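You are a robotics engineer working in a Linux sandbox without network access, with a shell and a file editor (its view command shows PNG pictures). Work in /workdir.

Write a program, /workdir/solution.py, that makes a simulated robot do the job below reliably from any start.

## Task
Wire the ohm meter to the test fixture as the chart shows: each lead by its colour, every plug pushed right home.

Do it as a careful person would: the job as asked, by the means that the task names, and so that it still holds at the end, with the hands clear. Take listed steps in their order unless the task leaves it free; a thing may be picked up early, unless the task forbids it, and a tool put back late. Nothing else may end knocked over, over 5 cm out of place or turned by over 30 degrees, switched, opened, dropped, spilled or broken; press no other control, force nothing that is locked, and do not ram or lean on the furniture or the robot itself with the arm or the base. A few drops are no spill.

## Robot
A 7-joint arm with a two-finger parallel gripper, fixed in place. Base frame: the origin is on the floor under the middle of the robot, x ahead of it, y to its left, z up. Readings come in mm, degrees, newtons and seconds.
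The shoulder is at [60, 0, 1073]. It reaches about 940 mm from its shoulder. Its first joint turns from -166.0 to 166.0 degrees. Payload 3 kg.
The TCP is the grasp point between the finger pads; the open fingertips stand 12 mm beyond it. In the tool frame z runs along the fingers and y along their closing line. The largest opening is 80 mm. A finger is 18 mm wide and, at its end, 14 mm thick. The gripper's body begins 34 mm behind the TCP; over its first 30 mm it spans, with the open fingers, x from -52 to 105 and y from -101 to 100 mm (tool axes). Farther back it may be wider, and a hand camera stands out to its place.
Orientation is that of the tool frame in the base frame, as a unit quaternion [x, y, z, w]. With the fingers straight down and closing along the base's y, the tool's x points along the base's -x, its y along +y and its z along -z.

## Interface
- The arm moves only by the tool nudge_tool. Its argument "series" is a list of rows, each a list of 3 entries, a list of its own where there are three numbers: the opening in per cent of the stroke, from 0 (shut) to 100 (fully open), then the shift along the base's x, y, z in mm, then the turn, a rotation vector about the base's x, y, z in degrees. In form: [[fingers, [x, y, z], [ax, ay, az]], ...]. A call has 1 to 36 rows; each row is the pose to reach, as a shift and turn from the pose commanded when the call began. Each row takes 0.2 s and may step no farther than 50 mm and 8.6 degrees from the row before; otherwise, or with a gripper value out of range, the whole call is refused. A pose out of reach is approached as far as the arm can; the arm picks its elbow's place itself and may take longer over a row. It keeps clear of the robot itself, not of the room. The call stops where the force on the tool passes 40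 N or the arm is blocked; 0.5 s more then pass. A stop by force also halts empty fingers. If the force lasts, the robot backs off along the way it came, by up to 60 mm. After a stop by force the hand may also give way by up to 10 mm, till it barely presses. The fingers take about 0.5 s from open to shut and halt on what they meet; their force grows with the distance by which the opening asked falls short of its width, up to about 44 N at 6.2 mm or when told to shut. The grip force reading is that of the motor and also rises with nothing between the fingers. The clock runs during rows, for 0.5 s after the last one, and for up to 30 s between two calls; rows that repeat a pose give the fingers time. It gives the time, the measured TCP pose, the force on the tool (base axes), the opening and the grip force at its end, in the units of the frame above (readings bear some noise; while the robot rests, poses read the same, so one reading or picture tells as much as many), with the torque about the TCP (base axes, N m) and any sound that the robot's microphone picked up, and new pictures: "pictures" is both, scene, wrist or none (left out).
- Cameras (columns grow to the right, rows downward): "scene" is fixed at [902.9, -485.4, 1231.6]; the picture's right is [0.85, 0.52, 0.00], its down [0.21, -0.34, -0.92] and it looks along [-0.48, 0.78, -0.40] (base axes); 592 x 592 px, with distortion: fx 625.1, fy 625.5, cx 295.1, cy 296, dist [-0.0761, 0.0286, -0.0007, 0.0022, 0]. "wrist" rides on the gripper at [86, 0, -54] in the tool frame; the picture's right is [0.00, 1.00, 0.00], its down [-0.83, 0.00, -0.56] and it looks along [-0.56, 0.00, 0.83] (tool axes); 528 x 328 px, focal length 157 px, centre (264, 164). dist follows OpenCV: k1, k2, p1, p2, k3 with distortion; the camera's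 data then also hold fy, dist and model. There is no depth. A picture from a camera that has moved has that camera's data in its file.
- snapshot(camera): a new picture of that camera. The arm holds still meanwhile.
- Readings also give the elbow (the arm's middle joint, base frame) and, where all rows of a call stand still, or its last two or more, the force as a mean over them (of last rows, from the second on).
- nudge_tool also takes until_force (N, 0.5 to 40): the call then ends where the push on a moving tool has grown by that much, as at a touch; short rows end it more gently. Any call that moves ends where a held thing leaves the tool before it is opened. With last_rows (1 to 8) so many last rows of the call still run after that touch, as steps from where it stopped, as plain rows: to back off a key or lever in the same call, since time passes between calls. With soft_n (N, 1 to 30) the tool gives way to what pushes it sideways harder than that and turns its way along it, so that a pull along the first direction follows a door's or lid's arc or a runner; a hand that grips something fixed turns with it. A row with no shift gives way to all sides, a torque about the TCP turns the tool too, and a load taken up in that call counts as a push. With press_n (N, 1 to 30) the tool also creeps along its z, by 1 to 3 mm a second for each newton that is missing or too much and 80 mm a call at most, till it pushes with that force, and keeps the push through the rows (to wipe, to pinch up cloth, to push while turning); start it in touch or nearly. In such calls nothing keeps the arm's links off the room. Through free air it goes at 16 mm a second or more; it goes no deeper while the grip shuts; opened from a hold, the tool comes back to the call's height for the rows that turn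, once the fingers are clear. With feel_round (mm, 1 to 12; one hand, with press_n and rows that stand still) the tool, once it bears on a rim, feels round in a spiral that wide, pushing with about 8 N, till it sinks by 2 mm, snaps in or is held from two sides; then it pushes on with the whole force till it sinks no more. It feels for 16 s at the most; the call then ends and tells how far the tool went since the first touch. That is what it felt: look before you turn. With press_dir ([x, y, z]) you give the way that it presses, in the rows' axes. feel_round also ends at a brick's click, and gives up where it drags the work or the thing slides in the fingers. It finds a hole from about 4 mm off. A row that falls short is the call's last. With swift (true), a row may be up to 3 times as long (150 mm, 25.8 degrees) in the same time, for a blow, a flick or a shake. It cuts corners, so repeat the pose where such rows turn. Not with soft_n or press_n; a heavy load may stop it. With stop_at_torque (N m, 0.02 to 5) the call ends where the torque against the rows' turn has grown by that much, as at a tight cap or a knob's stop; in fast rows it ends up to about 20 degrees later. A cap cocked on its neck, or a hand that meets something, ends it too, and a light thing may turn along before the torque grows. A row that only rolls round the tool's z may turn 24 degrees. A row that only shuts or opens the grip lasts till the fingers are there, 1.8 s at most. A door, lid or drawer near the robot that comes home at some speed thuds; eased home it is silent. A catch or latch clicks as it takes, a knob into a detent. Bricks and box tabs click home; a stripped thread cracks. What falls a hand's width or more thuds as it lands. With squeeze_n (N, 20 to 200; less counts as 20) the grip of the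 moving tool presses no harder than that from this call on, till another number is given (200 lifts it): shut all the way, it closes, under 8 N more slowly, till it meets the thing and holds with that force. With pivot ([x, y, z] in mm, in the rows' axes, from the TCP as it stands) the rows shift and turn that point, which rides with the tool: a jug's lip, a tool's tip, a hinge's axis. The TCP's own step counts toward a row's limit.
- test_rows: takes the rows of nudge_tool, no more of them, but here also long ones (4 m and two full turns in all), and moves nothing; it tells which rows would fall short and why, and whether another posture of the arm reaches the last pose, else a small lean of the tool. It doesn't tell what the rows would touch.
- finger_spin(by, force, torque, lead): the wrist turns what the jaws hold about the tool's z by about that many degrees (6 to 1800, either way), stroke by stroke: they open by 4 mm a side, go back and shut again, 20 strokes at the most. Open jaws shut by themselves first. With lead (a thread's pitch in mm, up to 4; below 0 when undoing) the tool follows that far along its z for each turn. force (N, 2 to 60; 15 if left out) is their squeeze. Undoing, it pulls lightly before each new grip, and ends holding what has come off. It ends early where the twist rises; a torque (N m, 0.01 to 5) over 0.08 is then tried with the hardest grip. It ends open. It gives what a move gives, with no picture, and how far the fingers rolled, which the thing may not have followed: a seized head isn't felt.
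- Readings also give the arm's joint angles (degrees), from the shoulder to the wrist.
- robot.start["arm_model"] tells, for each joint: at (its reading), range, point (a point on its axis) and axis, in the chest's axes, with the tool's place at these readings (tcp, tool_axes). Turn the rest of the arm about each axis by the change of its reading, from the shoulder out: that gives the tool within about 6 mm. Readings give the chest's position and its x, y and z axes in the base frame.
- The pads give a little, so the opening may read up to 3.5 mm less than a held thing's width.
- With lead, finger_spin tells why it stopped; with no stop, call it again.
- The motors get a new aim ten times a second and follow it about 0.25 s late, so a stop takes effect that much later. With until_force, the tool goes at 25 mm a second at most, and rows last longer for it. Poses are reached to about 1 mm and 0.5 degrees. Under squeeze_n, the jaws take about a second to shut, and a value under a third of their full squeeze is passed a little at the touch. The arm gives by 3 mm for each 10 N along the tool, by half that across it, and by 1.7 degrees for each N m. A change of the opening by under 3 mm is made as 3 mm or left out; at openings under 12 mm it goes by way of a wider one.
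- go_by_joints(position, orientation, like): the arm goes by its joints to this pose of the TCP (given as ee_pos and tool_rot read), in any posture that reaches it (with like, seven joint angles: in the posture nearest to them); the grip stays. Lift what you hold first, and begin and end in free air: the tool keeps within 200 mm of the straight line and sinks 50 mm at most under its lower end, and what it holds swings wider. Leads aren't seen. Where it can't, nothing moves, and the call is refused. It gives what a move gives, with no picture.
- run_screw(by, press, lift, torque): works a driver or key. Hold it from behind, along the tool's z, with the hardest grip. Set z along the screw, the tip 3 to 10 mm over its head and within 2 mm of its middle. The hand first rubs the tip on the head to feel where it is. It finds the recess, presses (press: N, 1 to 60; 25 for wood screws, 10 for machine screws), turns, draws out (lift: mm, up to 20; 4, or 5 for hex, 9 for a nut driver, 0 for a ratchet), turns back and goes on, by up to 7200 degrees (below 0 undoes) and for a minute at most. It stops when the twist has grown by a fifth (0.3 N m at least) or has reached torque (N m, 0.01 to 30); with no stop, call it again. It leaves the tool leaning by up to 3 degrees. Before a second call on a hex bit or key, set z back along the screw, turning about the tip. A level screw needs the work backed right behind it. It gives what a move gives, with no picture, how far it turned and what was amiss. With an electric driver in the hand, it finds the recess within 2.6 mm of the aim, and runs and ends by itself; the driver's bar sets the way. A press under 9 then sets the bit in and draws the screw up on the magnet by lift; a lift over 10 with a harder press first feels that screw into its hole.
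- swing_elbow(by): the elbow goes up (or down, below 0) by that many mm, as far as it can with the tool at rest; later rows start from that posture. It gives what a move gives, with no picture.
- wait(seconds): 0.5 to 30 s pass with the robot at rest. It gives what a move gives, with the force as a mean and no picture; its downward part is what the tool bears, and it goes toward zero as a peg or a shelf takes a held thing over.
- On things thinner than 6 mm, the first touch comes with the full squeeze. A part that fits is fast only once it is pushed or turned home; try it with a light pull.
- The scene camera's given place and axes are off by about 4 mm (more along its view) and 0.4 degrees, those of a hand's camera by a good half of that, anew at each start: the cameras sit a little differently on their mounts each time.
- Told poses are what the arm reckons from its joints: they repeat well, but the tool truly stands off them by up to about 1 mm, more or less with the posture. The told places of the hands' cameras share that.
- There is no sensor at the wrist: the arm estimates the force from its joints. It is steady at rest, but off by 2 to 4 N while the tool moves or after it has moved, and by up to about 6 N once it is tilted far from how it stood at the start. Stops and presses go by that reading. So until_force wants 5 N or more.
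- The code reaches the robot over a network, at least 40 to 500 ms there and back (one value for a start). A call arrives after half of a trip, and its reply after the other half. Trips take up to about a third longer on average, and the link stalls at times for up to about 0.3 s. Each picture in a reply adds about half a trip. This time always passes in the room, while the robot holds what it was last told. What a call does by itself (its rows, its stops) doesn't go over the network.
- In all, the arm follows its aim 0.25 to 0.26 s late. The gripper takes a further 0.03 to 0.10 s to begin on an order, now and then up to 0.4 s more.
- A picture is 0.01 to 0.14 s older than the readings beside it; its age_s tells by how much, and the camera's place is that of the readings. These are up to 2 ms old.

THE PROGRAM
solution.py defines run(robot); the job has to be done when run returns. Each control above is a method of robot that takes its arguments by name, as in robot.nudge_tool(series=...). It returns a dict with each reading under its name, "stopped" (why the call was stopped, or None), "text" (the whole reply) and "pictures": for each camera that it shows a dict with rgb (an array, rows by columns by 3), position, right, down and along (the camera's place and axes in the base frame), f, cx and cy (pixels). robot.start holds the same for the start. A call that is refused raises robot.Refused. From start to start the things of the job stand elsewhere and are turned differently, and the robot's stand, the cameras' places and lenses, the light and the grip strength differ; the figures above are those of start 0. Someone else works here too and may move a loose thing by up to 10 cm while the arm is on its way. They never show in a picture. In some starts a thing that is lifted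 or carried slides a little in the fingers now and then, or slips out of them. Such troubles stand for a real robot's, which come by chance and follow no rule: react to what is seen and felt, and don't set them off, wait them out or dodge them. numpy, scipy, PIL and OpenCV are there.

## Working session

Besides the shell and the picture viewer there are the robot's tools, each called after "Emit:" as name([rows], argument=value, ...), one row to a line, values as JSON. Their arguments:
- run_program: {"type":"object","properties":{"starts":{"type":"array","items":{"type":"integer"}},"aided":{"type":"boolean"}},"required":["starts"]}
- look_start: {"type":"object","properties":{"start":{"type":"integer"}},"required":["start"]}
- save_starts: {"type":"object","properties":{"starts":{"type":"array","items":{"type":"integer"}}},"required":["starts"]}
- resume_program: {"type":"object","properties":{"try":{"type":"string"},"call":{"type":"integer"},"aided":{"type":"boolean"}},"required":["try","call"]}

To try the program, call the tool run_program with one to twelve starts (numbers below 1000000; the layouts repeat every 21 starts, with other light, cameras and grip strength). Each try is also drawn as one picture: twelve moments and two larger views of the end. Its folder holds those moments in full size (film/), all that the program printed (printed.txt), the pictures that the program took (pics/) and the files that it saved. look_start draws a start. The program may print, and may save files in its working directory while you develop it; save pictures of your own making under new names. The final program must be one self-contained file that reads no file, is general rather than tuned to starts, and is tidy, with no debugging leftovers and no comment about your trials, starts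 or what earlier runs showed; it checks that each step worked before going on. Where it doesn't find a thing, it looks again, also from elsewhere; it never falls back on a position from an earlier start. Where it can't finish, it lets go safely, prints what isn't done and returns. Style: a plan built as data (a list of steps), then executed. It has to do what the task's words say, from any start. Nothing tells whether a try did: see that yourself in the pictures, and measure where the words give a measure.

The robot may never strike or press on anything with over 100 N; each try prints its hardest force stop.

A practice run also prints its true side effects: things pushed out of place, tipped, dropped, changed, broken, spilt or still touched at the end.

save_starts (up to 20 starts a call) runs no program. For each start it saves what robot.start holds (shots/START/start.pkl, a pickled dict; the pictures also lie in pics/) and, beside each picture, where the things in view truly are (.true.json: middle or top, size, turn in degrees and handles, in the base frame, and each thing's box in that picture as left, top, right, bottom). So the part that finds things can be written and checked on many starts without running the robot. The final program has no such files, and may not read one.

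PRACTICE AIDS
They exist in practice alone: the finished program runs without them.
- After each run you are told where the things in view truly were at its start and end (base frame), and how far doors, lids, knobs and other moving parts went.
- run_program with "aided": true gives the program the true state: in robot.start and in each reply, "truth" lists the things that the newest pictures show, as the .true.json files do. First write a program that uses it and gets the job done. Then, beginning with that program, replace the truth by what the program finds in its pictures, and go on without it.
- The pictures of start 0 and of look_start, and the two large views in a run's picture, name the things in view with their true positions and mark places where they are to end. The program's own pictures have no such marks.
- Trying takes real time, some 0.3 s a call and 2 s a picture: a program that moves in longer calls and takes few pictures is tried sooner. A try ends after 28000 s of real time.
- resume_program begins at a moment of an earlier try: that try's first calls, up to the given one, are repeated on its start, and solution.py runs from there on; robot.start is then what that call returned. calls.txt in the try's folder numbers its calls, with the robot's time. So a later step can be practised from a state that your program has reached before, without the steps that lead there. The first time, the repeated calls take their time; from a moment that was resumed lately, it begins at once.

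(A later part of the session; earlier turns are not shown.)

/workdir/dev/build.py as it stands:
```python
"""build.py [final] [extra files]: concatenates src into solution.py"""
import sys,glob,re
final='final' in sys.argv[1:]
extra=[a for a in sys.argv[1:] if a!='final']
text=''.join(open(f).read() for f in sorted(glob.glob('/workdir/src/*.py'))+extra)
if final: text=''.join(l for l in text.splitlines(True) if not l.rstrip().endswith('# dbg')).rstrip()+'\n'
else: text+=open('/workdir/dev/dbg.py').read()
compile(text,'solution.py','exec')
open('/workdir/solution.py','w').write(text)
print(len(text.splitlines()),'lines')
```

```bash
cd /workdir && cat src/i_job.py
```

```text
# ---------------------------------------------------------------- plugging in

# The pin's way (right, back) round a socket, just over the top, that pushes cords off it.
SWEEP = [(0, -4), (0, 12), (0, 25), (8, 18), (10, 0), (8, -18), (0, -28), (-8, -18), (-10, 0), (-8, 18), (0, 25), (0, 0)]
# Where the pin is set down (ahead, aside) to find the socket's mouth, the likeliest place first.
TAPS = sorted(((2.2 * (i + j % 2 / 2), 1.7 * j) for i in range(-4, 6) for j in range(-2, 3)),
              key=lambda tap: abs(tap[0] - 0.5) + 4 * abs(tap[1]))[:26]
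PULLS = (8, 13, 20)  # newtons with which a caught lead is lifted, try after try
# The hand's way that lifts a cord over the row of plugs and lowers it behind them, with the pin turned away from the
# cord: (share of the way between the lead's sockets, behind the row, share of the arch's height, the fingers' lean).
ARCH = [(0.3, -110, 0, 20), (0.25, -90, 1, 20), (0.15, 25, 0.97, 20), (0.55, 25, 0.65, 25), (1, 20, 0, 35)]
ARCH_HEIGHTS = (400, 330, 280)  # try after try
HOME = 1.6  # a plug that looks higher than this over its seat is not home


class Job(Picker):
    def __init__(self, robot):
        super().__init__(robot)
        self.checked, self.snapped, self.mended, self.in_doubt = {}, set(), [], False

    def pose_over(self, socket, swing, height, held=None):
        """The tool pose that holds the plug upright with its tip at height over a socket."""
        held = held or self.held
        lean = np.degrees(np.arctan2(held.axis[0], held.axis[2]))
        tool = tool_axes(self.bench.boxes[socket[0]].heading + 90 + swing, lean)
        return self.bench.socket(socket) + height * UP - tool @ held.tip, tool

    def winding(self, goal, place, anchor):
        """How far the hand would swing across the cord, which runs to anchor, on its way to a posture."""
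        s = np.linspace(0, 1, 30)[:, None]
        places = self.arm.place + s * (place - self.arm.place)
        tools = self.arm.kinematics.forward(self.arm.joints + s * (goal - self.arm.joints))[1]
        side, cord = np.cross(tools[:, :, 1], UP), anchor - places
        angle = np.arctan2(side[:, 1], side[:, 0]) - np.arctan2(cord[:, 1], cord[:, 0])
        angle = np.degrees(np.unwrap(np.concatenate([[0], angle])))
        return max(0.0, abs(angle).max() - 160)

    def approaches(self, socket, held, anchor=None):
        """(swing, posture) for the ways in which the hand can stand at a socket, the best first."""
        options = []
        for swing in (0, 6, -6, 12, -12, 18, -18, 24, -24, 36, -36):
            seat, tool = self.pose_over(socket, swing, -PIN_LENGTH, held)
            room = self.bench.clearance(seat + HAND @ tool.T).min()
            for cost, joints in self.postures(seat, tool)[:3] if room > 0.5 and len(options) < 7 else ():
                wound = 0 if anchor is None else self.winding(joints, seat, anchor)
                options.append((cost + 0.6 * abs(swing) + 0.3 * wound + 4 * max(0, 6 - room), swing, joints))
        return [option[1:] for option in sorted(options, key=lambda option: option[0])]

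    def way_over(self, first, second, top):
        """(place, lean) for the hand on its way from a lead's first socket to its second."""
        start, end = self.bench.socket(first), self.bench.socket(second)
        return [(start + share * (end - start) + behind * self.bench.inward + max(155, height * top) * UP, lean)
                for share, behind, height, lean in ARCH]

    def way_beside(self, socket, anchor):
        """(place, lean) for the hand on its way to a socket, such that the cord to anchor trails along the row."""
        place, right = self.bench.socket(socket), towards(self.bench.heading - 90)
        return [(place + 80 * np.sign((anchor - place) @ right) * right - 30 * self.bench.inward + 155 * UP, 25)]

    def lead_along(self, way, heading, joints):
        """Leads the held plug along a way that ends near the posture joints.

        Where the cord is caught and begins to pull, the hand backs off and leaves it at that.
        """
        arm, poses = self.arm, [(place, tool_axes(heading, lean)) for place, lean in way]
        for place, tool in poses[::-1]:
            joints = arm.kinematics.solve(place, tool, [joints])[0][0]
        if not self.go(*poses[0], near=joints):
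            note("no lead along")  # dbg
            return
        for place, tool in poses[1:]:
            back = unit(arm.place - place)
            stopped = arm.pull(place, tool, 7)
            if stopped: note("lay", stopped[:60], np.linalg.norm(arm.place - place), arm.force)  # dbg
            self.check_hold()
            if stopped:
                arm.line(arm.place + 30 * back, step=10)
                break

    def carry_to(self, socket, anchor, way):
        """Brings the held plug, whose cord runs to anchor, along a way over a socket. Gives the hand's swing."""
        for swing, joints in self.approaches(socket, self.held, anchor):
            note("carry", socket, swing, "wound", self.winding(joints, self.bench.socket(socket), anchor))  # dbg
            self.lead_along(way, self.bench.boxes[socket[0]].heading + 90 + swing, joints)
            if self.go(*self.pose_over(socket, swing, STAGE), near=joints):
                return swing
        raise Trouble(f"there is no way to the {socket[0]}'s socket")

    def sweep(self, socket, swing):
        arm, axes = self.arm, self.bench.boxes[socket[0]].axes
        place, tool = self.pose_over(socket, swing, 0)
        path = [place + axes @ [*p, 1.5] for p in SWEEP]
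        stopped = (arm.line(path[0], tool, step=4, until_force=7)
                   or arm.nudge([(p, tool) for p in path[1:]], until_force=7))
        note("sweep", bool(stopped), (arm.place - place) @ axes)  # dbg
        arm.line(at_height(arm.place, place[2] + 8), step=4)
        arm.line(place + 8 * UP, tool, step=8)

    def enter(self, socket, swing):
        """Brings the pin into the socket's mouth. False where something lies on the socket.

        A plug that is askew in the fingers has its pin off its place, so the hand taps about for the mouth.
        With the pin in it, the way back over the socket sets the plug straight.
        """
        arm, (place, tool) = self.arm, self.pose_over(socket, swing, 0)
        forward, touches = unit(at_height(tool[:, 2], 0)), []
        if arm.line(place + 5 * UP, tool, step=6, until_force=8):
            arm.line(place + 5 * UP, tool, step=2, until_force=8)
        for ahead, aside in TAPS:
            middle, top = place + aside * tool[:, 1], max(touches, default=place[2])
            spot = at_height(middle + ahead * forward, top)
            if touches:
                arm.nudge([(at_height(p, top + 3.5), tool) for p in (arm.place, arm.place, spot)])
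            arm.line(spot - 9 * UP, tool, step=1.1, until_force=6)
            touches.append(arm.place[2])
            self.check_hold()
            if arm.place[2] > place[2] + 2.8:
                note("enter high", ahead, aside, arm.place[2] - place[2])  # dbg
                return False
            if top - 3 < arm.place[2] < top - 1:
                arm.stay(4, press_n=9, press_dir=[0, 0, -1])
            note("enter", ahead, aside, place[2] - touches[-1], (arm.place - place) @ self.bench.boxes[socket[0]].axes)  # dbg
            if arm.place[2] < top - 3:
                if ahead:
                    arm.line(at_height(middle, arm.place[2]), tool, step=0.8)
                if arm.place[2] > top - 6:
                    arm.stay(6, press_n=11, press_dir=[0, 0, -1])
                    note("  in", top - arm.place[2])  # dbg
                if arm.place[2] < top - 5:
                    return True
        raise Upset(f"the {self.held.colour} plug's pin did not find the socket")

    def regrip(self, socket, swing):
        """Leaves the plug to stand in the socket's mouth, and takes it anew as it should sit in the fingers."""
        arm, usual = self.arm, usual_hold(self.held.colour)
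        arm.stay(4, press_n=12, press_dir=[0, 0, -1])
        arm.set_fingers(17)
        arm.line(*self.pose_over(socket, swing, -7.5, usual), step=2)
        arm.set_fingers(0)
        note("regrip", arm.width)  # dbg
        self.hold(usual)
        self.check_hold()

    def push(self, socket, swing):
        """Pushes the plug down. Gives whether it snapped in."""
        arm, seat = self.arm, self.pose_over(socket, swing, -PIN_LENGTH)[0]
        arm.line(at_height(arm.place, seat[2] - 11), step=1.2, until_force=24)
        note("push", arm.place[2] - seat[2], arm.force[2], "SNAP" if "snap" in arm.heard else "no snap")  # dbg
        arm.relax()
        return arm.count("snap") > 0

    def release(self, socket):
        """Lets go of a plug that was pushed home, and backs away from it."""
        arm = self.arm
        self.bench.seated[socket] = self.held.colour
        self.snapped.add(socket)
        arm.set_fingers(21)
        self.hold(None)
        arm.line(arm.place - 60 * arm.tool[:, 2], step=10)
        arm.line(arm.place + 70 * UP, step=15)

    def pull_out(self, socket, swing):
        arm, (place, tool) = self.arm, self.pose_over(socket, swing, 0)
        arm.line(at_height(arm.place, place[2] + 5), step=3)
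        self.check_hold()
        self.listen(pops=int(socket in self.snapped))
        self.bench.seated.pop(socket, None)
        self.snapped.discard(socket)
        arm.line(at_height(arm.place, place[2] + 45), step=12, pictures="wrist")

    def set_in(self, socket, swing, sweep=False):
        """Plugs the held plug in from above its socket; where a cord gets under it, sweeps and tries again."""
        self.arm.line(*self.pose_over(socket, swing, 40), step=15, pictures="wrist")
        for attempt in range(3):
            slide = self.look_at_hold()
            self.arm.count("snap")
            if attempt or sweep:
                self.sweep(socket, swing)
            if self.enter(socket, swing):
                if attempt or abs(slide) > 4:
                    self.regrip(socket, swing)
                if self.push(socket, swing):
                    return self.release(socket)
            self.pull_out(socket, swing)
        raise Trouble(f"the {self.held.colour} plug did not go home in the {socket[0]}")

    def take_standing(self, socket, height=0.0):
        """Goes to a plug that stands at height over its seat and takes hold of it. Gives the hand's swing."""
        arm, held = self.arm, usual_hold(self.bench.seated[socket])
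        for swing, joints in self.approaches(socket, held):
            place, tool = self.pose_over(socket, swing, height - PIN_LENGTH, held)
            if self.go(place - 60 * tool[:, 2] + 70 * UP, tool, near=joints):
                arm.opening = 21
                if any(arm.line(place - back * tool[:, 2], tool, step=8, until_force=12) for back in (60, 0)):
                    raise Trouble(f"the way to the {held.colour} plug in the {socket[0]} is blocked")
                arm.set_fingers(0)
                if not 9 < arm.width < 13:
                    raise Upset(f"the fingers did not get the {held.colour} plug in the {socket[0]} squarely")
                self.hold(held)
                in_front = self.bench.spot(self.bench.right_of(place), 160, BARREL_RADIUS)
                self.rest = Grip(Plug(held.colour, in_front, -self.bench.inward), self.bench.level, LEAN)
                return swing
        raise Trouble(f"there is no way to the {held.colour} plug in the {socket[0]}")

    def plug_first_end(self, colour, pull):
        socket = self.lay_out(self.wiring[colour], pull)
        anchor = self.laid[-1].middle
        self.set_in(socket, self.carry_to(socket, anchor, self.way_beside(socket, anchor)))

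    def connect(self, colour, effort):
        """Takes a plug of a lead off the table and puts it into one of its sockets."""
        free = self.open_sockets(colour)
        if not self.take_plug(self.search(colour), LEANING_GRIPS):
            raise Buried(f"no {colour} plug lies so that it can be taken")
        self.look_at_hold()
        if len(free) == 2:
            self.plug_first_end(colour, PULLS[effort % 3])
        else:
            first = next(socket for socket in self.wiring[colour] if socket not in free)
            way = self.way_over(first, free[0], ARCH_HEIGHTS[effort % 3])
            self.set_in(free[0], self.carry_to(free[0], self.bench.socket(first), way))
        self.failed = []

    def free_lead(self, colour, effort):
        """Takes a lead wherever it can be taken, also by an end that is plugged in, and lays it out anew."""
        plugged = [socket for socket in self.wiring[colour] if socket in self.bench.seated]
        if plugged:
            self.pull_out(plugged[0], self.take_standing(plugged[0]))
            self.look_at_hold()
            self.arm.line(self.arm.place + 90 * UP, step=15)
            self.plug_first_end(colour, PULLS[effort % 3])
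        elif self.take_plug(self.plugs_in(colour, self.views, 0), UPRIGHT_GRIPS):
            self.lay_out([], PULLS[effort % 3])
            self.lay_down()
            self.let_go()
        else:
            self.take_cord(colour)
            self.drag_out()
            self.let_go()

    def recover(self, trouble):
        """Backs off and ends with an empty hand; what it held is laid on the table."""
        note("TROUBLE", trouble)  # dbg
        arm = self.arm
        self.in_doubt |= isinstance(trouble, Upset)
        if self.held is not None and arm.width > EMPTY:
            if self.bench.from_boxes(arm.place) < 50:
                arm.line(arm.place + 25 * UP, step=4)
                arm.line(arm.place + HOVER * UP, step=15)
            try:
                self.lay_down()
            except Trouble as other:
                print(other)
        self.let_go()

    def listen(self, pops=0):
        """Trusts no plug any more if more than so many were heard to come out."""
        if self.arm.count("pop") > pops:
            self.snapped, self.in_doubt = set(), True

    def take_stock(self):
        """After a mishap, or the sound of a plug coming out, looks anew at the instruments and the plugs in them."""
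        self.listen()
        if self.in_doubt:
            self.checked, self.in_doubt = {}, False
            for name in self.bench.boxes:
                self.measure_again(name)
                self.look_along(name)

    def look_along(self, name):
        """Sees from the front which plugs stand in an instrument. Gives their heights over their seats."""
        box, heights = self.bench.boxes[name], {}
        wanted = {socket: colour for colour in COLOURS for socket in self.wiring[colour] if socket[0] == name}
        for right in (0, 60, -60):
            place, tool = camera_pose(box.middle + box.axes @ [right, -150, 20], box.heading + 90, 84)
            if not self.go(place + 80 * UP, tool):
                continue
            self.arm.line(place, tool, step=15)
            view = self.bench.prepare(self.arm.look())
            seen = {socket: standing_height(view, self.bench.socket(socket), colour) for socket, colour in wanted.items()}
            measured = [height for height in seen.values() if height]
            usual = np.clip(np.median(measured), -1.5, 1.5) if len(measured) > 2 else 0.0
            note("H", name[0], " ".join("%s/%s" % (seen[s] and round(seen[s], 1), true_height(self, s)) for s in sorted(seen)))  # dbg
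            for socket, height in seen.items():
                if height is not None:
                    heights[socket] = min(height and height - usual, heights.get(socket, np.inf))
            self.arm.line(place + 80 * UP, tool, step=15)
            if all(heights.get(socket, np.inf) <= HOME for socket in wanted if socket in self.bench.seated):
                break
        for socket, colour in wanted.items():
            self.bench.seated.pop(socket, None)
            if socket in self.snapped:
                heights[socket] = min(heights.get(socket, 0.0), 4.0)  # cords may hide it
            if socket in heights:
                self.bench.seated[socket] = colour
        return heights

    # ---- the steps of the plan

    def wire(self, colour, may_wait=False):
        """Plugs in both ends of a lead. One that lies buried may wait till the others are off the table."""
        self.failed, buried, failures = [], False, 0
        for _ in range(12):
            try:
                self.take_stock()
                if not self.open_sockets(colour) or self.arm.reply["time"] > PATIENCE:
                    return
                note("==", colour, SPY.calls); save_state(self)  # dbg
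                self.checked = {}
                (self.free_lead if buried else self.connect)(colour, failures // 2)
                buried = False
            except Trouble as trouble:
                failures += 1
                buried = isinstance(trouble, Buried)
                if not buried:
                    self.recover(trouble)
                elif may_wait and len(self.open_sockets(colour)) == 2:
                    return

    def wire_if_free(self, colour):
        self.wire(colour, may_wait=True)

    def check(self, name):
        self.take_stock()
        if name not in self.checked:
            note("== check", name); save_state(self)  # dbg
            self.checked[name] = self.look_along(name)

    def mend(self, name):
        """Pushes home the plugs that the check found standing too high. Where that was tried, sets them in anew."""
        for socket, height in list(self.checked.get(name, {}).items()):
            if height > HOME and self.arm.reply["time"] < PATIENCE:
                note("== mend", SPY.calls, socket, height); save_state(self)  # dbg
                self.checked = {}
                self.mended.append(socket)
                swing = self.take_standing(socket, height)
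                if self.mended.count(socket) % 2:
                    self.push(socket, swing)
                    self.release(socket)
                else:
                    self.pull_out(socket, swing)
                    self.set_in(socket, swing, sweep=True)

    def plan(self):
        """The leads that lie farthest from the instruments come first: that makes room for the others.

        The later rounds do nothing unless a lead had to wait or a check found fault.
        """
        def room(colour):
            return max([self.bench.from_boxes(plug.middle) for plug, _ in self.plugs_in(colour, self.views)], default=0)

        leads, boxes = sorted(COLOURS, key=room, reverse=True), list(self.bench.boxes)
        later_round = ([(self.wire, colour) for colour in leads]
                       + [(action, name) for name in boxes for action in (self.check, self.mend)])
        return [(self.wire_if_free, colour) for colour in leads] + 3 * later_round + [(self.check, name) for name in boxes]

    def withdraw(self):
        """Takes the empty hand up and away from the instruments."""
        if self.held is not None:
            self.recover("the work was broken off")
        if not (self.bench and self.look_at(self.bench.spot(0, 20, 50), 280, self.bench.heading, (35, 45, 25))):
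            self.arm.line(self.arm.place + HOVER * UP, step=15)

    def not_done(self):
        if not self.wiring:
            return ["no lead is wired"]
        return [f"the {colour} plug is not home in the {socket[0]}" for colour in COLOURS for socket in self.wiring[colour]
                if self.checked.get(socket[0], {}).get(socket, np.inf) > HOME]


def run(robot):
    job = Job(robot)
    try:
        job.survey()
        job.read_wiring()
        for action, subject in job.plan():
            try:
                action(subject)
            except Trouble as trouble:
                job.recover(trouble)
    except (Trouble, robot.Refused) as trouble:
        print("Stopped:", trouble)
    try:
        job.withdraw()
    except (Trouble, robot.Refused) as trouble:
        print("The hand could not be taken away:", trouble)
    left = job.not_done()
    print("Not done: " + "; ".join(left) if left else "All ten plugs are home.")
```

```bash
cd /workdir && cat dev/mkres2.py && cat dev/dbg.py && cat dev/story.py
```

```text
"""mkres2.py tag:start:call:colour ...: builds a solution that wires that colour from any of these moments"""
import sys,pickle,glob,subprocess
S={}
for a in sys.argv[1:]:
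    tag,s,call,colour=a.split(':')
    d=sorted(glob.glob(f'/workdir/runs/{tag}*_start{s}'))[-1]
    T={int(l.split()[0]):float(l.split()[1]) for l in open(d+'/calls.txt') if l.split()[0].isdigit()}
    S[T[int(call)]]=(pickle.load(open(d+'/states.pkl','rb'))[int(call)],colour)
open('/workdir/dev/_state.py','w').write('import pickle\nSTATES = pickle.loads(%r)\n'%pickle.dumps(S)+'''
def resume(robot):
    global PATIENCE
    job = Job(robot); state, colours = STATES[min(STATES, key=lambda t: abs(t - robot.start['time']))]
    restore(job, state); PATIENCE = robot.start['time'] + 160 * len(colours.split(','))
    for colour in colours.split(','): job.wire(colour)
''')
subprocess.run(['python3','/workdir/dev/build.py','/workdir/dev/_state.py'])

import pickle, time
_lines, _log = [], []
def note(*a):
    _lines.append(' '.join((np.array2string(np.asarray(x), precision=1, suppress_small=True, separator=',') if isinstance(x, np.ndarray) else ('%.2f' % x if isinstance(x, float) else str(x))) for x in a))
def in_hand(job):
    arm = job.arm
    guess = usual_hold(job.held.colour).moved(arm.tool, arm.place)
    T = [t for t in arm.reply.get('truth', []) if t['name'] == job.held.colour + ' plug']
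    if not T: return ''
    t = min(T, key=lambda t: np.linalg.norm(np.array(t['centre']) - guess.middle))
    e = np.array(t['centre']) + UP - guess.middle - 4 * guess.axis
    own = np.degrees(np.arccos(min(1, abs(guess.axis[2]))))
    return 'T(ax%.0f tilt%.0f)' % (e @ guess.axis, min(t['tilt'], 180 - t['tilt']) - own)
def true_height(job, socket):
    p = job.bench.socket(socket)
    T = [t for t in job.arm.reply.get('truth', []) if 'plug' in t['name'] and np.linalg.norm((np.array(t['centre']) - p)[:2]) < 9]
    return 'T%.0f' % (T[0]['centre'][2] - 806.2) if T else 'T?'
def on_table(job, plug):
    T = [t for t in job.arm.reply.get('truth', []) if t['name'] == plug.colour + ' plug']
    if not T: return ''
    t = min(T, key=lambda t: np.linalg.norm(np.array(t['centre']) - plug.middle))
    return 'T(ax%.0f)' % ((np.array(t['centre']) - plug.middle) @ plug.axis - 4)
def save_state(job):
    b = job.bench
    _states[SPY.calls] = dict(boxes={n: (x.middle.copy(), x.heading) for n, x in b.boxes.items()}, seated=dict(b.seated), grey=b.grey, edge=b.edge, inward=b.inward,
        mount=job.arm.mount, opening=job.arm.opening, wiring=job.wiring, snapped=set(job.snapped))
def restore(job, st):
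    b = job.bench = Bench({n: Box(*x) for n, x in st['boxes'].items()})
    b.seated, b.grey, b.edge, b.inward = dict(st['seated']), st['grey'], st['edge'], st['inward']
    job.arm.mount, job.arm.opening, job.wiring = st['mount'], st['opening'], st['wiring']
    job.snapped = set(st.get('snapped', st['seated']))
_states = {}
PATIENCE = 1450.0
def uv(job, p):
    b = job.bench
    return 'u%.0f d%.0f e%.0f h%.0f' % ((p.middle - b.middle) @ towards(b.heading - 90), b.from_boxes(p.middle), b.inside_edge(p.middle), wrap(p.heading - b.heading))
class Spy:
    def __init__(self, robot):
        self._r, self.calls, self.start, self.Refused = robot, 0, robot.start, robot.Refused
        self.last = robot.start
    def __getattr__(self, name):
        f = getattr(self._r, name)
        def g(**k):
            r = f(**k); self.calls += 1; self.last = r
            if r.get('pictures'):
                _log.append({**r, 'call': self.calls, 'pictures': {c: {a: b for a, b in p.items() if a != 'rgb'} for c, p in r['pictures'].items()}})
                _lines.append('#%d' % len(_log))
            if (r.get('stopped') and 'as much as was asked' not in r['stopped'] and 'it sank and bears' not in r['stopped']) or (r.get('heard') and r['heard'] != 'snap'):
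                note('   [%d t=%.0f]' % (self.calls, r['time']), name, (r.get('stopped') or '')[:110], r.get('heard') or '', np.array(r['contact_force']))
            return r
        return g
_run = run
def run(robot):
    global SPY
    SPY = Spy(robot)
    try:
        (resume if robot.start['time'] > 0 else _run)(SPY)
    except Exception:
        import traceback
        note(traceback.format_exc()); print(traceback.format_exc()[-200:])
    finally:
        note('end: calls', SPY.calls, 'time', SPY.last['time'], 'cpu', time.process_time())
        import re; open('dbg.txt', 'w').write(re.sub(r'\n(#\d+)', r' \1', '\n'.join(_lines)) + '\n')
        pickle.dump(_states, open('states.pkl', 'wb'))
        pickle.dump([robot.start] + _log, open('log.pkl', 'wb'))
"""story.py tag: one line a run"""
import sys,glob,re
for d in sorted(glob.glob(f'/workdir/runs/{sys.argv[1]}_start*'),key=lambda d:int(d.split('start')[1])):
    T={int(l.split()[0]):float(l.split()[1]) for l in open(d+'/calls.txt') if l.split()[0].isdigit()}
    out=[]
    for b in open(d+'/dbg.txt').read().split('\n== ')[1:]:
        h=b.split()
        if h[0]=='check': continue
        k='+' if 'SNAP' in b else 'L' if 'landing' in b and 'TROUBLE' not in b else '-'
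        if 'TROUBLE' in b: k='!'+re.search(r'TROUBLE (.*)',b)[1].replace(h[0],'').replace('the ','').replace(' ','')[:14]
        n=len(re.findall(r'\nenter',b))
        out.append('%s%s%s%s'%({'black':'K'}.get(h[0],h[0][0].upper()),h[1],k,'(e%d)'%n if n>2 else ''))
    print(d.split('start')[1]+':',' '.join(out))
```

```bash
cd /workdir && cat src/h_pick.py src/e_arm.py
```

```text
# ---------------------------------------------------------------- taking leads off the table

class Picker(Scout):
    def __init__(self, robot):
        super().__init__(robot)
        self.laid, self.failed = [], []
        self.held, self.least_width, self.rest = None, 0.0, None

    def open_sockets(self, colour):
        return [socket for socket in self.wiring[colour] if socket not in self.bench.seated]

    # ---- finding plugs

    def failures_at(self, plug, lean, within=11):
        return sum(grip.lean == lean and np.linalg.norm(plug.middle - grip.plug.middle) < within for grip in self.failed)

    def plugs_in(self, colour, views, lean=LEAN):
        """(plug, view) for the lying plugs of a colour, each from the view that is nearest to it."""
        found = sorted(((plug, view) for view in views if view for plug in self.bench.find_plugs(colour, view)),
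                       key=lambda f: np.linalg.norm(f[0].middle - f[1].place))
        kept = []
        for plug, view in found:
            if all(np.linalg.norm(plug.middle - other.middle) > 11 for other, _ in kept):
                kept.append((plug, view))
        likeliest = sorted(kept, key=lambda f: f[0].misfit)[:len(self.open_sockets(colour))]
        return [(plug, view) for plug, view in likeliest if self.failures_at(plug, lean) < 2]

    def search(self, colour):
        """Looks where the lead's free end was laid, then along the whole table."""
        if self.laid and self.laid[-1].colour == colour and len(self.open_sockets(colour)) == 1:
            found = self.plugs_in(colour, [self.table_view(self.bench.right_of(self.laid[-1].middle))])
            if found:
                return found
        return self.plugs_in(colour, self.scan())

    # ---- taking hold

    def best_grip(self, plug, view, kinds, near=None):
        """The grip of these kinds with most room for the hand and the fingers, or None."""
        grips = []
        for kind in kinds:
            grip = Grip(plug, self.bench.level, *kind)
            room = self.bench.clearance(grip.hand()).min()
            if room > (5 if grip.lean else 1.5):
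                grip.clutter = self.bench.clutter(view, grip.footprint())
                grip.cost = (0.25 * abs(wrap(2 * grip.skew)) + 0.05 * grip.roll ** 2 + 2.5 * max(0, 8 - room)
                             + 0.4 * grip.clutter + (6 if near and near.kind != grip.kind else 0))
                if grip.clutter < (120 if not grip.lean else 35 if near else 70):
                    grips.append(grip)
        reachable = []
        for grip in sorted(grips, key=lambda g: g.cost)[:8]:
            for cost, joints in self.postures(grip.place, grip.tool)[:3]:
                if self.gaps(joints[None], wrist_only=True)[0] > 5:
                    grip.posture, grip.cost = joints, grip.cost + 0.3 * cost
                    reachable.append(grip)
                    break
            if len(reachable) == 3:
                break
        return min(reachable, key=lambda g: g.cost, default=None)

    def look_down_on(self, grip):
        self.arm.set_fingers(max(grip.opening, FINGERS_AJAR))
        if not self.go(grip.place + HOVER * UP, grip.tool, near=grip.posture):
            raise Trouble(f"there is no way to the {grip.plug.colour} lead")
        return self.bench.prepare(self.arm.look())

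    def hover(self, grip, kinds):
        """Brings the fingers over a plug and looks at it from there. Gives the grip as it then seems best."""
        colour = grip.plug.colour
        for may_change in (True, True, False):
            old, view = grip, self.look_down_on(grip)
            plugs = self.bench.find_plugs(colour, view, old.plug.middle, 110)
            if not plugs:
                raise Trouble(f"the {colour} plug is not where it was")
            plug = min(plugs, key=lambda p: np.linalg.norm(p.middle - old.plug.middle))
            note("close", uv(self, plug), plug.misfit, "moved", np.linalg.norm(plug.middle - old.plug.middle))  # dbg
            grip = self.best_grip(plug, view, kinds if may_change else [old.kind], old)
            if grip is None:
                raise Trouble(f"there is no room to take the {colour} plug")
            turned = Rotation.from_matrix(grip.tool @ old.tool.T).magnitude()
            if np.linalg.norm(grip.place - old.place) < 25 and turned < 0.4:
                return grip
        raise Trouble(f"the {colour} plug keeps moving")

    def pinch(self, grip, widths):
        """Comes down till the fingertips touch the table, shuts them on a thing of these widths and lifts it."""
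        arm, colour = self.arm, grip.plug.colour
        arm.opening = grip.opening
        if arm.line(grip.place + 45 * UP, grip.tool) or arm.line(grip.place + 15 * UP, grip.tool, step=10):
            raise Trouble(f"the way down to the {colour} lead is blocked")
        touched = arm.line(grip.place - 5 * UP, grip.tool, step=1.6, until_force=6)
        note("take", grip.kind, "clutter", grip.clutter, "high", arm.place[2] - grip.place[2])  # dbg
        if not touched or arm.place[2] - grip.place[2] > (2.8 if grip.lean else 8):
            raise Trouble(f"the fingers did not come down round the {colour} lead")
        if not isinstance(grip.plug, Stretch):
            arm.line(arm.place + 0.7 * UP)
        rise = (grip.opening - 15) / 2 * np.sin(np.radians(abs(grip.roll)))
        if rise > 0.5:  # rolled fingers rise off the table as they shut
            arm.set_fingers(15)
            arm.line(arm.place - rise * UP)
        arm.set_fingers(0)
        note("width", arm.width)  # dbg
        if not widths[0] < arm.width < widths[1]:
            arm.set_fingers(grip.opening)
            raise Trouble(f"the fingers did not get the {colour} lead squarely")
        self.hold(grip.hold(arm.place, arm.tool, self.bench.level), 0.7 * widths[0])
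        self.rest = grip
        arm.line(arm.place + HOVER * UP, step=15, pictures="wrist" if grip.lean else "none")
        self.check_hold()

    def hold(self, plug, least_width=6.5):
        self.held, self.least_width = plug, least_width
        self.carried = np.zeros((0, 3)) if plug is None else np.array([plug.tip])

    def check_hold(self):
        if self.arm.width < self.least_width:
            raise Upset(f"the {self.held.colour} lead slipped in the fingers")

    def look_at_hold(self):
        """Sees from the newest picture how far the plug has slid in a leaning grip."""
        self.check_hold()
        view, usual = View(self.arm.reply, self.arm.mount), usual_hold(self.held.colour)
        view.tints = tints_of(view, self.bench.grey)
        slide = barrel_end(view, usual.moved(view.tool, view.tcp))
        note("slide", slide, in_hand(self))  # dbg
        if slide is None or slide > 7:
            raise Trouble(f"the {usual.colour} plug sits badly in the fingers")
        self.hold(usual.moved(np.eye(3), slide * usual.axis))
        return slide

    def take_plug(self, found, kinds):
        """Takes the easiest of the plugs found. False where none has room for these kinds of grip."""
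        grips = list(filter(None, (self.best_grip(plug, view, kinds) for plug, view in found)))
        note("found", [(uv(self, p), round(p.misfit, 2)) for p, _ in found], [(g.kind, round(g.cost)) for g in grips])  # dbg
        if grips:
            self.failed.append(min(grips, key=lambda grip: grip.cost + 50 * self.failures_at(grip.plug, grip.lean)))
            grip = self.hover(self.failed[-1], kinds)
            self.pinch(grip, (9.3, 11.8) if grip.lean else (7, 22))
        return bool(grips)

    def cord_grip(self, stretches, dislike):
        """The best grip on the few stretches of cord that are disliked least, or None."""
        stretches = sorted((s for s in stretches if not self.failures_at(s[0], 0, 30)), key=lambda s: dislike(s[0]))
        grips = filter(None, (self.best_grip(stretch, view, CORD_GRIPS) for stretch, view in stretches[:60]))
        return min(grips, key=lambda grip: grip.cost + 0.3 * dislike(grip.plug), default=None)

    def take_cord(self, colour):
        """Takes a lead by its cord, well off its middle if it can."""
        bench, seen = self.bench, [(view, *self.bench.find_cords(colour, view)) for view in self.views]
        lumps = np.vstack([s[2] for s in seen] + [bench.middle + 1000 * UP])

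        def dislike(stretch):
            return 0.5 * abs(np.linalg.norm(lumps - stretch.middle, axis=1).min() - 90) + 3 * max(0, 70 - bench.from_boxes(stretch.middle))

        first = self.cord_grip([(stretch, view) for view, stretches, _ in seen for stretch in stretches], dislike)
        if first is None:
            raise Trouble(f"the {colour} lead can't be taken anywhere")
        view = self.look_down_on(first)
        close = [(s, view) for s in bench.find_cords(colour, view)[0] if np.linalg.norm(s.middle - first.plug.middle) < 40]
        grip = self.cord_grip(close, lambda stretch: np.linalg.norm(stretch.middle - first.plug.middle))
        self.failed.append(grip or first)
        note("cord", uv(self, first.plug), grip and grip.kind)  # dbg
        if not (grip and self.go(grip.place + HOVER * UP, grip.tool, near=grip.posture)):
            raise Trouble(f"there is no room to take the {colour} cord")
        self.pinch(grip, (1.5, 10))

    def let_go(self):
        self.arm.set_fingers(FINGERS_AJAR)
        self.hold(None)
        self.arm.line(self.arm.place + HOVER * UP, step=15)

    def lay_down(self):
        """Lays what the hand holds on its resting place."""
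        arm, place, tool = self.arm, self.rest.place, self.rest.tool
        if not (self.rest.posture is not None and self.go(place + HOVER * UP, tool, near=self.rest.posture)
                or self.go(place + HOVER * UP, tool)):
            raise Trouble(f"there is no way to lay the {self.held.colour} lead down")
        arm.line(place + 30 * UP, tool, step=15)
        arm.line(place + 1.5 * UP, tool, step=3, until_force=8)

    # ---- laying a lead out

    def drag_out(self):
        """Drags a lead that is held by its cord up and down the table, so that its ends trail out straight and apart."""
        arm, bench = self.arm, self.bench
        side = 1 if bench.right_of(arm.place) > 0 else -1
        for right, height in ((bench.right_of(arm.place), 110), (300 * side, 110), (0, 110), (-300 * side, 110), (-390 * side, 30)):
            place = bench.spot(right, 0, height)
            place = within_easy_reach(place + (110 - bench.inside_edge(place)) * bench.inward)
            tool = turn(UP, heading_of(place - SHOULDER) - heading_of(arm.place - SHOULDER)) @ arm.tool
            if arm.line(place, tool, step=14) or arm.width < EMPTY:
                break
        arm.line(at_height(arm.place, bench.level + 30), step=10, until_force=10)

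    def hanging(self, place, height):
        """A tool pose at height that is easy for the arm and lets the held lead hang over a place."""
        out = at_height(place - SHOULDER, 0)
        lean = np.clip(0.1 * (np.linalg.norm(out) - 450) + 0.045 * (height - 300), -20, 42)
        beside = OVERHANG * np.sign(self.held.axis[0]) * unit(out)
        return at_height(place - beside, self.bench.level + height), tool_axes(heading_of(out), lean)

    def hoist(self, pull):
        """Lifts the held lead till it hangs free over the table, pulling with about so many newtons at the most."""
        arm, bench, start = self.arm, self.bench, self.arm.place
        foot = within_easy_reach(start + bench.inward * max(0, 120 - bench.inside_edge(start)))
        easy = np.radians([heading_of(foot - SHOULDER), 20, 0, 110, 0, 40, 0])
        caught = "force" in (arm.pull(at_height(foot, bench.level + 270), arm.tool, pull) or "")
        if not caught:
            if not self.go(*self.hanging(foot, 270), near=easy):
                raise Trouble(f"there is no way to lift the {self.held.colour} lead")
            caught = arm.pull(*self.hanging(foot, HANG), pull)
        self.check_hold()
        if caught:
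            note("snag", arm.place[2] - self.bench.level, str(caught)[:60])  # dbg
            arm.line(at_height(arm.place, start[2]))
            raise Trouble(f"the {self.held.colour} lead is caught")

    def landings(self, colour, sockets):
        """(cost, plug, lane, socket) for ways in which a lead's free plug could lie, within reach of one of the sockets.

        The plug tips over along a lane; on the way to the socket, the cord turns it about its pin toward the instruments.
        """
        bench, options = self.bench, []
        free_of = bench.distance_to_leads(self.views, [c for c in COLOURS if c != colour])
        middles = np.array([bench.spot(right, front, BARREL_RADIUS) for right in range(-440, 441, 20) for front in range(110, 271, 16)])
        tried = sum(np.clip(45 - 0.3 * np.linalg.norm(middles - plug.middle, axis=1), 0, None)
                    for plug in self.laid if plug.colour == colour)
        for side, bearing in itertools.product((1, -1), (60, 75, 90, 105)):
            lane, axis = (towards(bench.heading + side * (bearing + turned)) for turned in (0, 30 if sockets else 10))
            tips, hand = middles + TIP * axis, Grip(Plug(colour, np.zeros(3), axis), -BARREL_RADIUS, LEAN).hand()[::2]
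            ends = tips - LANE * lane
            near_leads = np.clip(60 - free_of(middles[:, None] + np.outer(np.arange(-60, 46, 15), axis)), 0, None)
            cost = (tried + 0.03 * (near_leads ** 2).mean(1) + 0.3 * abs(bearing - 90)
                    + 1.2 * np.clip(28 - bench.clearance(middles[:, None] + hand).min(1), 0, None)
                    + 1.5 * np.clip(65 - bench.inside_edge(tips), 0, None)
                    + 1.5 * np.clip((20 if sockets else 50) - bench.inside_edge(ends), 0, None)
                    + 1.5 * np.clip((75 if sockets else 115) - bench.from_boxes(ends), 0, None)
                    + 0.008 * np.linalg.norm(middles - self.arm.place, axis=1)
                    + sum(np.linalg.norm(p - within_easy_reach(p), axis=1) for p in (tips, ends)))
            for socket in sockets or [None]:
                total = cost
                if socket:
                    way = at_height(bench.socket(socket), middles[0, 2]) - middles
                    total = cost + 2 * np.clip(np.linalg.norm(way, axis=1) - 340, 0, None) + 0.15 * np.clip(260 + way @ lane, 0, None)
                options += [(total[i], Plug(colour, middles[i], axis), lane, socket) for i in np.argsort(total)[:3]]
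        return sorted(options, key=lambda option: option[0])

    def lay_out(self, sockets, pull):
        """Lifts a lead clear of all others by the end in the hand, and lays its other end on open table.

        That end is set on its pin and tipped over along a lane. Gives the one of the sockets that the held end
        then reaches best.
        """
        arm, bench, colour = self.arm, self.bench, self.held.colour
        for cost, plug, lane, socket in self.landings(colour, sockets):
            grip = Grip(plug, bench.level, LEAN)
            if any(self.gaps(joints[None], wrist_only=True)[0] > 5 for _, joints in self.postures(grip.place, grip.tool)[:2]):
                break
        note("landing", uv(self, plug), "f%.0f" % (-(plug.middle - bench.middle) @ towards(bench.heading)), socket, cost)  # dbg
        self.hoist(pull)
        self.laid.append(plug)
        self.failed, start, end = [], plug.tip + 7 * lane, plug.tip - LANE * lane
        self.rest = Grip(Plug(colour, end, -lane), bench.level, LEAN if sockets else 0)
        stopped = (arm.line(*self.hanging(start, HANG), step=14) or arm.stay(8)
                   or arm.line(*self.hanging(start, LEAD_LENGTH + 55), step=12)
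                   or arm.line(*self.hanging(end, 250), step=14))
        self.check_hold()
        if stopped:
            raise Upset(f"the {colour} lead could not be laid out: {stopped}")
        return socket


def within_easy_reach(places):
    """The nearest places over which a lead can be raised and lowered without a change of posture."""
    out = (places - SHOULDER) * [1, 1, 0]
    reach = np.linalg.norm(out, axis=-1, keepdims=True)
    return places + out * (np.clip(reach, 375, 745) / reach - 1)


# ---------------------------------------------------------------- the arm

class Arm:
    """Moves in absolute poses, and keeps the newest readings."""

    def __init__(self, robot):
        self.robot, self.reply = robot, robot.start
        self.kinematics = Kinematics(robot.start)
        self.opening, self.mount, self.heard = STROKE, np.zeros(6), ""

    @property
    def place(self):
        return np.array(self.reply["ee_pos"], float)

    @property
    def tool(self):
        return Rotation.from_quat(self.reply["tool_rot"]).as_matrix()

    @property
    def joints(self):
        return np.radians(self.reply["joint angles"])

    @property
    def force(self):
        return np.array(self.reply["contact_force"], float)

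    @property
    def width(self):
        return self.reply["width"]

    def receive(self, reply):
        self.reply = reply
        self.heard += reply.get("heard") or ""
        return reply["stopped"]

    def count(self, sound):
        """How often a sound was heard since this was last asked."""
        times, self.heard = self.heard.count(sound), self.heard.replace(sound, "")
        return times

    def nudge(self, poses, **options):
        place, tool, grip = self.place, self.tool, 100.0 * self.opening / STROKE
        rows = [[grip, (p - place).tolist(), Rotation.from_matrix(r @ tool.T).as_rotvec(degrees=True).tolist()]
                for p, r in poses]
        return self.receive(self.robot.nudge_tool(series=rows, **options))

    def stay(self, rows=1, **options):
        return self.nudge([(self.place, self.tool)] * rows, **options)

    def set_fingers(self, opening):
        if opening != self.opening:
            self.opening = opening
            self.stay(2)

    def line(self, place, tool=None, step=25.0, **options):
        """Goes straight to a pose, step mm a row. Gives why it was stopped, or None."""
        start, first = self.place, self.tool
        twist = Rotation.from_matrix((first if tool is None else tool) @ first.T).as_rotvec()
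        count = int(max(np.linalg.norm(place - start) / step, np.degrees(np.linalg.norm(twist)) / 6)) + 1
        poses = [(start + (place - start) * s, Rotation.from_rotvec(twist * s).as_matrix() @ first)
                 for s in np.arange(1, count + 1) / count]
        for i in range(0, count, 34):
            stopped = self.nudge(poses[i:i + 34], **options)
            if stopped:
                return stopped
        return None

    def pull(self, place, tool, force):
        """Goes straight unless a cord holds the hand back. The force reading jumps as the motors set off, so only a
        second stop counts."""
        return self.line(place, tool, 12, until_force=force) and self.line(place, tool, 12, until_force=force)

    def relax(self):
        """Takes back the aim by as much as the arm has given way."""
        self.nudge([(self.place + GIVE * self.force * s, self.tool) for s in (0.5, 1.0)])

    def route(self, goal, place, gap):
        """Postures from here to goal whose TCP goes straight to place, or in an arch if it must."""
        start, shift = self.joints, place - self.place
        legs = int(max(np.degrees(abs(goal - start).max()) / 32, np.linalg.norm(shift) / 110)) + 1
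        for arch in (0, 40, 90, 160):
            s = np.linspace(0, 1, 4 * max(legs, 3 if arch else 1) + 1)
            line = self.place + np.outer(s, shift) + np.outer(arch * abs(np.sin(np.pi * s)) ** 0.7, UP)
            stops = self.kinematics.follow((start + np.outer(s, goal - start))[::4], line[::4])
            stops[0], stops[-1] = start, goal
            gaps = gap(np.column_stack([np.interp(s, s[::4], joint) for joint in stops.T]))
            at_ends = min(gaps[0], gaps[-1])
            if gaps.min() >= min(20, at_ends - 2 - 0.3 * abs(at_ends)):
                return stops[1:]
        return None

    def hop(self, place, tool, joints):
        """One leg of a route: by the joints or, where the robot finds no way so, straight. False if it falls short."""
        try:
            stopped = self.receive(self.robot.go_by_joints(position=place.tolist(), like=np.degrees(joints).tolist(),
                                                           orientation=Rotation.from_matrix(tool).as_quat().tolist()))
        except self.robot.Refused:
            note("refused", np.degrees(self.joints).round(), np.degrees(joints).round())  # dbg
            stopped = self.line(place, tool, step=15)
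            note("  line", np.degrees(self.joints).round(), (stopped or "")[:50])  # dbg
            if stopped and "force" not in stopped:
                return False
        if stopped:
            raise Upset("the arm was stopped on its way: " + stopped)
        return True

    def travel(self, place, tool, goals, gap):
        """Goes to the first of the postures goals that has a free route. False if none has."""
        for goal in goals:
            stops = self.route(goal, place, gap)
            if stops is None:
                note("no route")  # dbg
                continue
            places, tools = self.kinematics.forward(stops)[:2]
            places[-1], tools[-1] = place, tool
            if all(self.hop(*leg) for leg in zip(places, tools, stops)):
                return True
        return False

    def look(self):
        self.stay(pictures="wrist")
        return View(self.reply, self.mount)
```

```bash
cd /workdir && python3 dev/mkres2.py 025:30:542:red 025:29:93:yellow 025:30:355:green
```

```text
1866 lines
```

Emit:
resume_program(try="025_start30", call=542, aided=true)

```text
start 30: the program ran to its end; ended at 1358 s after 95 calls; force stops 3, the hardest at 46 N; side effects: none; picture: runs/026_start30/film.png
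truly, at the start (base frame, mm): red lead middle [156.0, 529.0, 743.0]; red plug middle [306.0, 497.0, 746.0], turned -130.0 degrees; red plug middle [290.0, 476.0, 746.0], turned -110.0 degrees; yellow lead middle [425.0, 117.0, 724.0]; yellow plug middle [356.0, 246.0, 746.0], turned 15.0 degrees; yellow plug middle [395.0, 257.0, 746.0], turned 15.0 degrees; blue lead middle [773.0, 92.0, 742.0]; blue plug middle [630.0, 46.0, 746.0], turned 108.0 degrees; blue plug middle [623.0, 85.0, 746.0], turned 121.0 degrees; black lead middle [227.0, 491.0, 744.0]; black plug middle [304.0, 362.0, 746.0], turned -156.0 degrees; black plug middle [267.0, 346.0, 746.0], turned -154.0 degrees; green lead middle [507.0, 211.0, 742.0]; green plug middle [407.0, 323.0, 746.0], turned -170.0 degrees; green plug middle [440.0, 345.0, 746.0], turned 47.0 degrees; test fixture middle [584.0, 399.0, 777.0], turned -60.0 degrees
truly, at the end (base frame, mm): red lead middle [306.0, 445.0, 760.0]; red plug middle [418.0, 319.0, 746.0], turned -131.0 degrees; red plug middle [171.0, 490.0, 746.0], turned -142.0 degrees; yellow lead middle [459.0, 413.0, 806.0]; yellow plug middle [511.0, 437.0, 807.0], turned 95.0 degrees; blue lead middle [498.0, 427.0, 825.0]; blue plug middle [377.0, 512.0, 806.0], turned -135.0 degrees; blue plug middle [577.0, 337.0, 806.0], turned 23.0 degrees; black lead middle [488.0, 430.0, 835.0]; black plug middle [410.0, 489.0, 807.0], turned 74.0 degrees; black plug middle [599.0, 303.0, 806.0], turned -130.0 degrees; green lead middle [608.0, 403.0, 823.0]; green plug middle [555.0, 370.0, 806.0], turned 36.0 degrees; green plug middle [475.0, 416.0, 758.0], turned 27.0 degrees; test fixture middle [587.0, 391.0, 777.0], turned -57.0 degrees; ohm meter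 middle [399.0, 543.0, 767.0], turned -35.0 degrees
```

Emit:
resume_program(try="025_start29", call=93, aided=true)

```text
start 29: the program ran to its end; ended at 257 s after 44 calls; force stops 0; side effects: none; picture: runs/027_start29/film.png
truly, at the start (base frame, mm): red lead middle [222.0, 649.0, 742.0]; red plug middle [333.0, 548.0, 746.0], turned -129.0 degrees; red plug middle [302.0, 522.0, 746.0], turned -135.0 degrees; yellow lead middle [501.0, 231.0, 742.0]; yellow plug middle [368.0, 300.0, 746.0], turned -136.0 degrees; yellow plug middle [391.0, 332.0, 746.0], turned -133.0 degrees; blue lead middle [744.0, 339.0, 742.0]; blue plug middle [696.0, 197.0, 746.0], turned 170.0 degrees; blue plug middle [660.0, 215.0, 746.0], turned 164.0 degrees; black lead middle [242.0, 518.0, 742.0]; black plug middle [334.0, 400.0, 746.0], turned -24.0 degrees; black plug middle [300.0, 380.0, 746.0], turned -122.0 degrees; green lead middle [592.0, 317.0, 742.0]; green plug middle [477.0, 391.0, 746.0], turned -121.0 degrees; green plug middle [490.0, 429.0, 746.0], turned 78.0 degrees; ohm meter middle [403.0, 651.0, 767.0], turned -45.0 degrees
truly, at the end (base frame, mm): red lead middle [222.0, 649.0, 742.0]; red plug middle [333.0, 548.0, 746.0], turned -129.0 degrees; red plug middle [302.0, 522.0, 746.0], turned -135.0 degrees; yellow lead middle [458.0, 608.0, 836.0]; yellow plug middle [348.0, 652.0, 806.0], turned -120.0 degrees; yellow plug middle [520.0, 532.0, 806.0], turned 38.0 degrees; blue lead middle [744.0, 339.0, 742.0]; blue plug middle [696.0, 197.0, 746.0], turned 170.0 degrees; blue plug middle [660.0, 215.0, 746.0], turned 164.0 degrees; black lead middle [242.0, 518.0, 742.0]; black plug middle [334.0, 400.0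, 746.0], turned -24.0 degrees; black plug middle [300.0, 380.0, 746.0], turned -122.0 degrees; green lead middle [592.0, 317.0, 742.0]; green plug middle [477.0, 391.0, 746.0], turned -126.0 degrees; green plug middle [490.0, 429.0, 746.0], turned 78.0 degrees; ohm meter middle [403.0, 651.0, 767.0], turned -45.0 degrees
```

```bash
cd /workdir && cat runs/026_start30/dbg.txt | cut -c1-200; echo; cat runs/027_start29/dbg.txt | cut -c1-200
```

```text
== red 0 #1 #2 #3
found [] []
== red 12
found [] [] #4
cord u-76 d186 e47 h0 (0, 180, 0)
take (0, 180, 0) clutter 10.74 high 3.88
width 3.00
== red 32 #5 #6 #7
found [('u66 d83 e163 h61', 0.03)] []
== red 43
found [('u66 d83 e163 h61', 0.03)] [((0, 0, -12), 11)] #8
close u67 d83 e162 h61 0.05 moved 1.16
take (0, 0, -12) clutter 0.00 high 0.85
width 10.50
landing u60 d153 e92 h-100 f174 None 0.82
== red 74 #9 #10 #11
found [('u69 d114 e130 h-86', 0.04), ('u-218 d158 e75 h82', 0.04)] [((40.0, 0, 0), 3), ((40.0, 0, 0), 4)] #12
close u68 d114 e130 h-86 0.04 moved 0.77
take (40.0, 0, 0) clutter 0.00 high 15.70
TROUBLE the fingers did not come down round the red lead
end: calls 95 time 1358.10 cpu 9.15

== yellow 0 #1 #2 #3
found [('u309 d195 e99 h-136', 0.04)] [((40.0, 0, 0), 4)] #4
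close u308 d194 e99 h-136 0.03 moved 0.55
take (40.0, 0, 0) clutter 2.86 high 0.42
width 10.90 #5
slide -1.40 T(ax-0 tilt0)
carry ('meter', 1) 6 wound 0.00 #6
slide -1.80 T(ax-2 tilt1)
enter 0.00 0.00 6.02 [-0.1,-0.4,-6. ]
push -1.02 24.30 SNAP
end: calls 44 time 257.20 cpu 1.81
```

View /workdir/runs/026_start30/film.png

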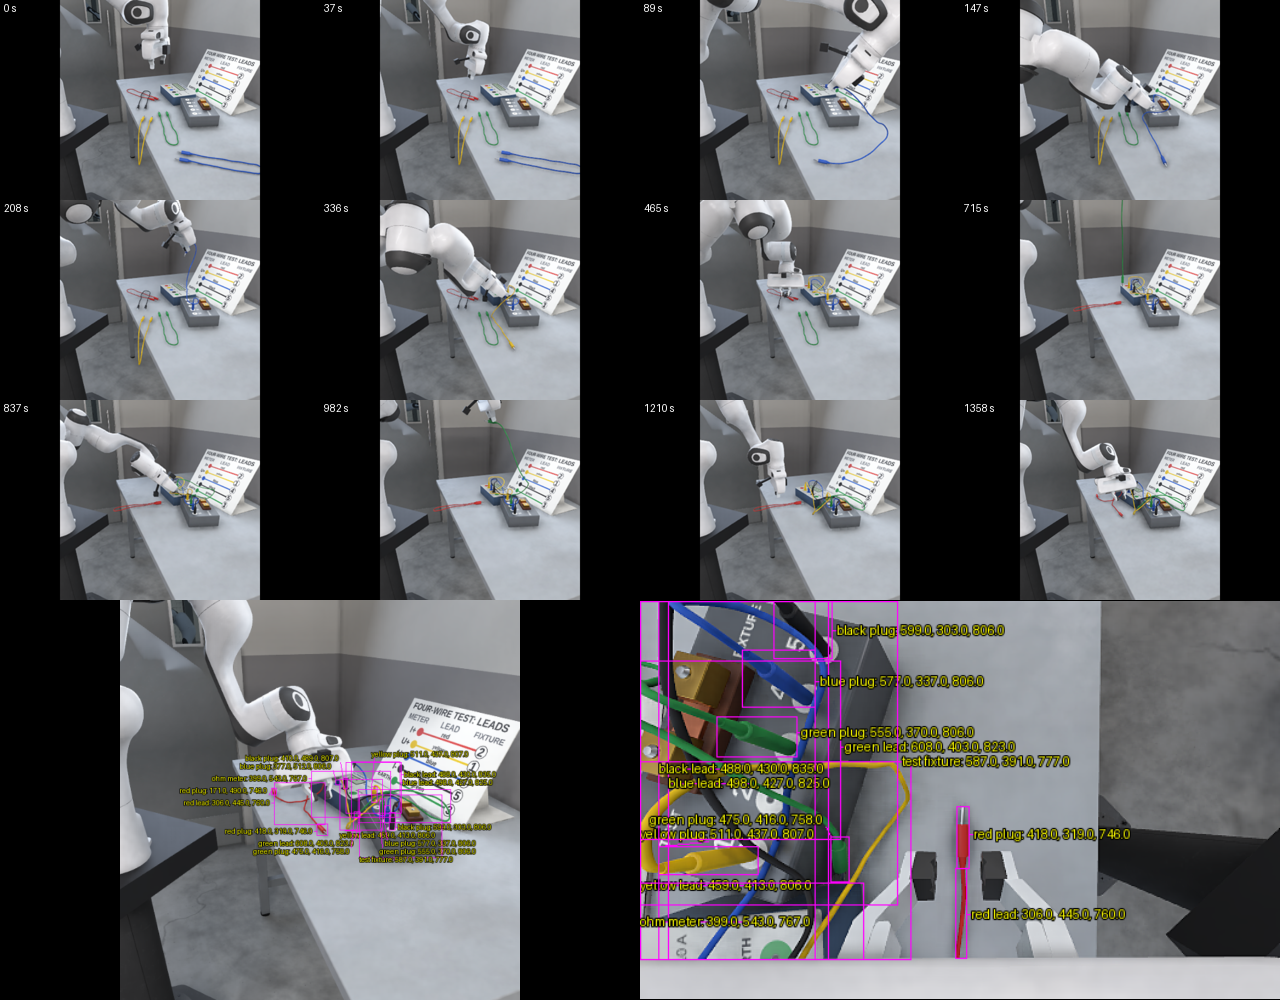

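```bash
cd /workdir && ls runs/026_start30 runs/026_start30/pics | head -40; tail -12 runs/026_start30/calls.txt | cut -c1-260; grep -h "^take" runs/02[15]_start*/dbg.txt | awk '{print $NF}' | sort -n | awk '{a[NR]=$1} END{print NR, a[1], a[int(NR/2)], a[NR-8], a[NR-7],a[NR-6],a[NR-5],a[NR-4],a[NR-3],a[NR-2],a[NR-1],a[NR]}'
```

```text
runs/026_start30:
calls.txt
dbg.txt
film
film.png
log.pkl
pics
printed.txt
solution.py
states.pkl

runs/026_start30/pics:
604_wrist.json
604_wrist.png
608_wrist.json
608_wrist.png
612_wrist.json
612_wrist.png
618_wrist.json
618_wrist.png
636_wrist.json
636_wrist.png
640_wrist.json
640_wrist.png
644_wrist.json
644_wrist.png
649_wrist.json
649_wrist.png
680_wrist.json
680_wrist.png
684_wrist.json
684_wrist.png
688_wrist.json
688_wrist.png
693_wrist.json
693_wrist.png
626 1341.8 s go_by_joints
627 1342.8 s go_by_joints
628 1344.4 s nudge_tool
629 1346.6 s go_by_joints
630 1348.6 s go_by_joints
631 1349.8 s go_by_joints
632 1351.4 s nudge_tool
633 1352.8 s nudge_tool
634 1354.0 s nudge_tool
635 1355.5 s nudge_tool
636 1356.5 s nudge_tool
637 1358.1 s nudge_tool
262 -0.68 0.21 0.95 0.96 1.00 1.00 1.00 1.05 1.05 1.10 1.14
```

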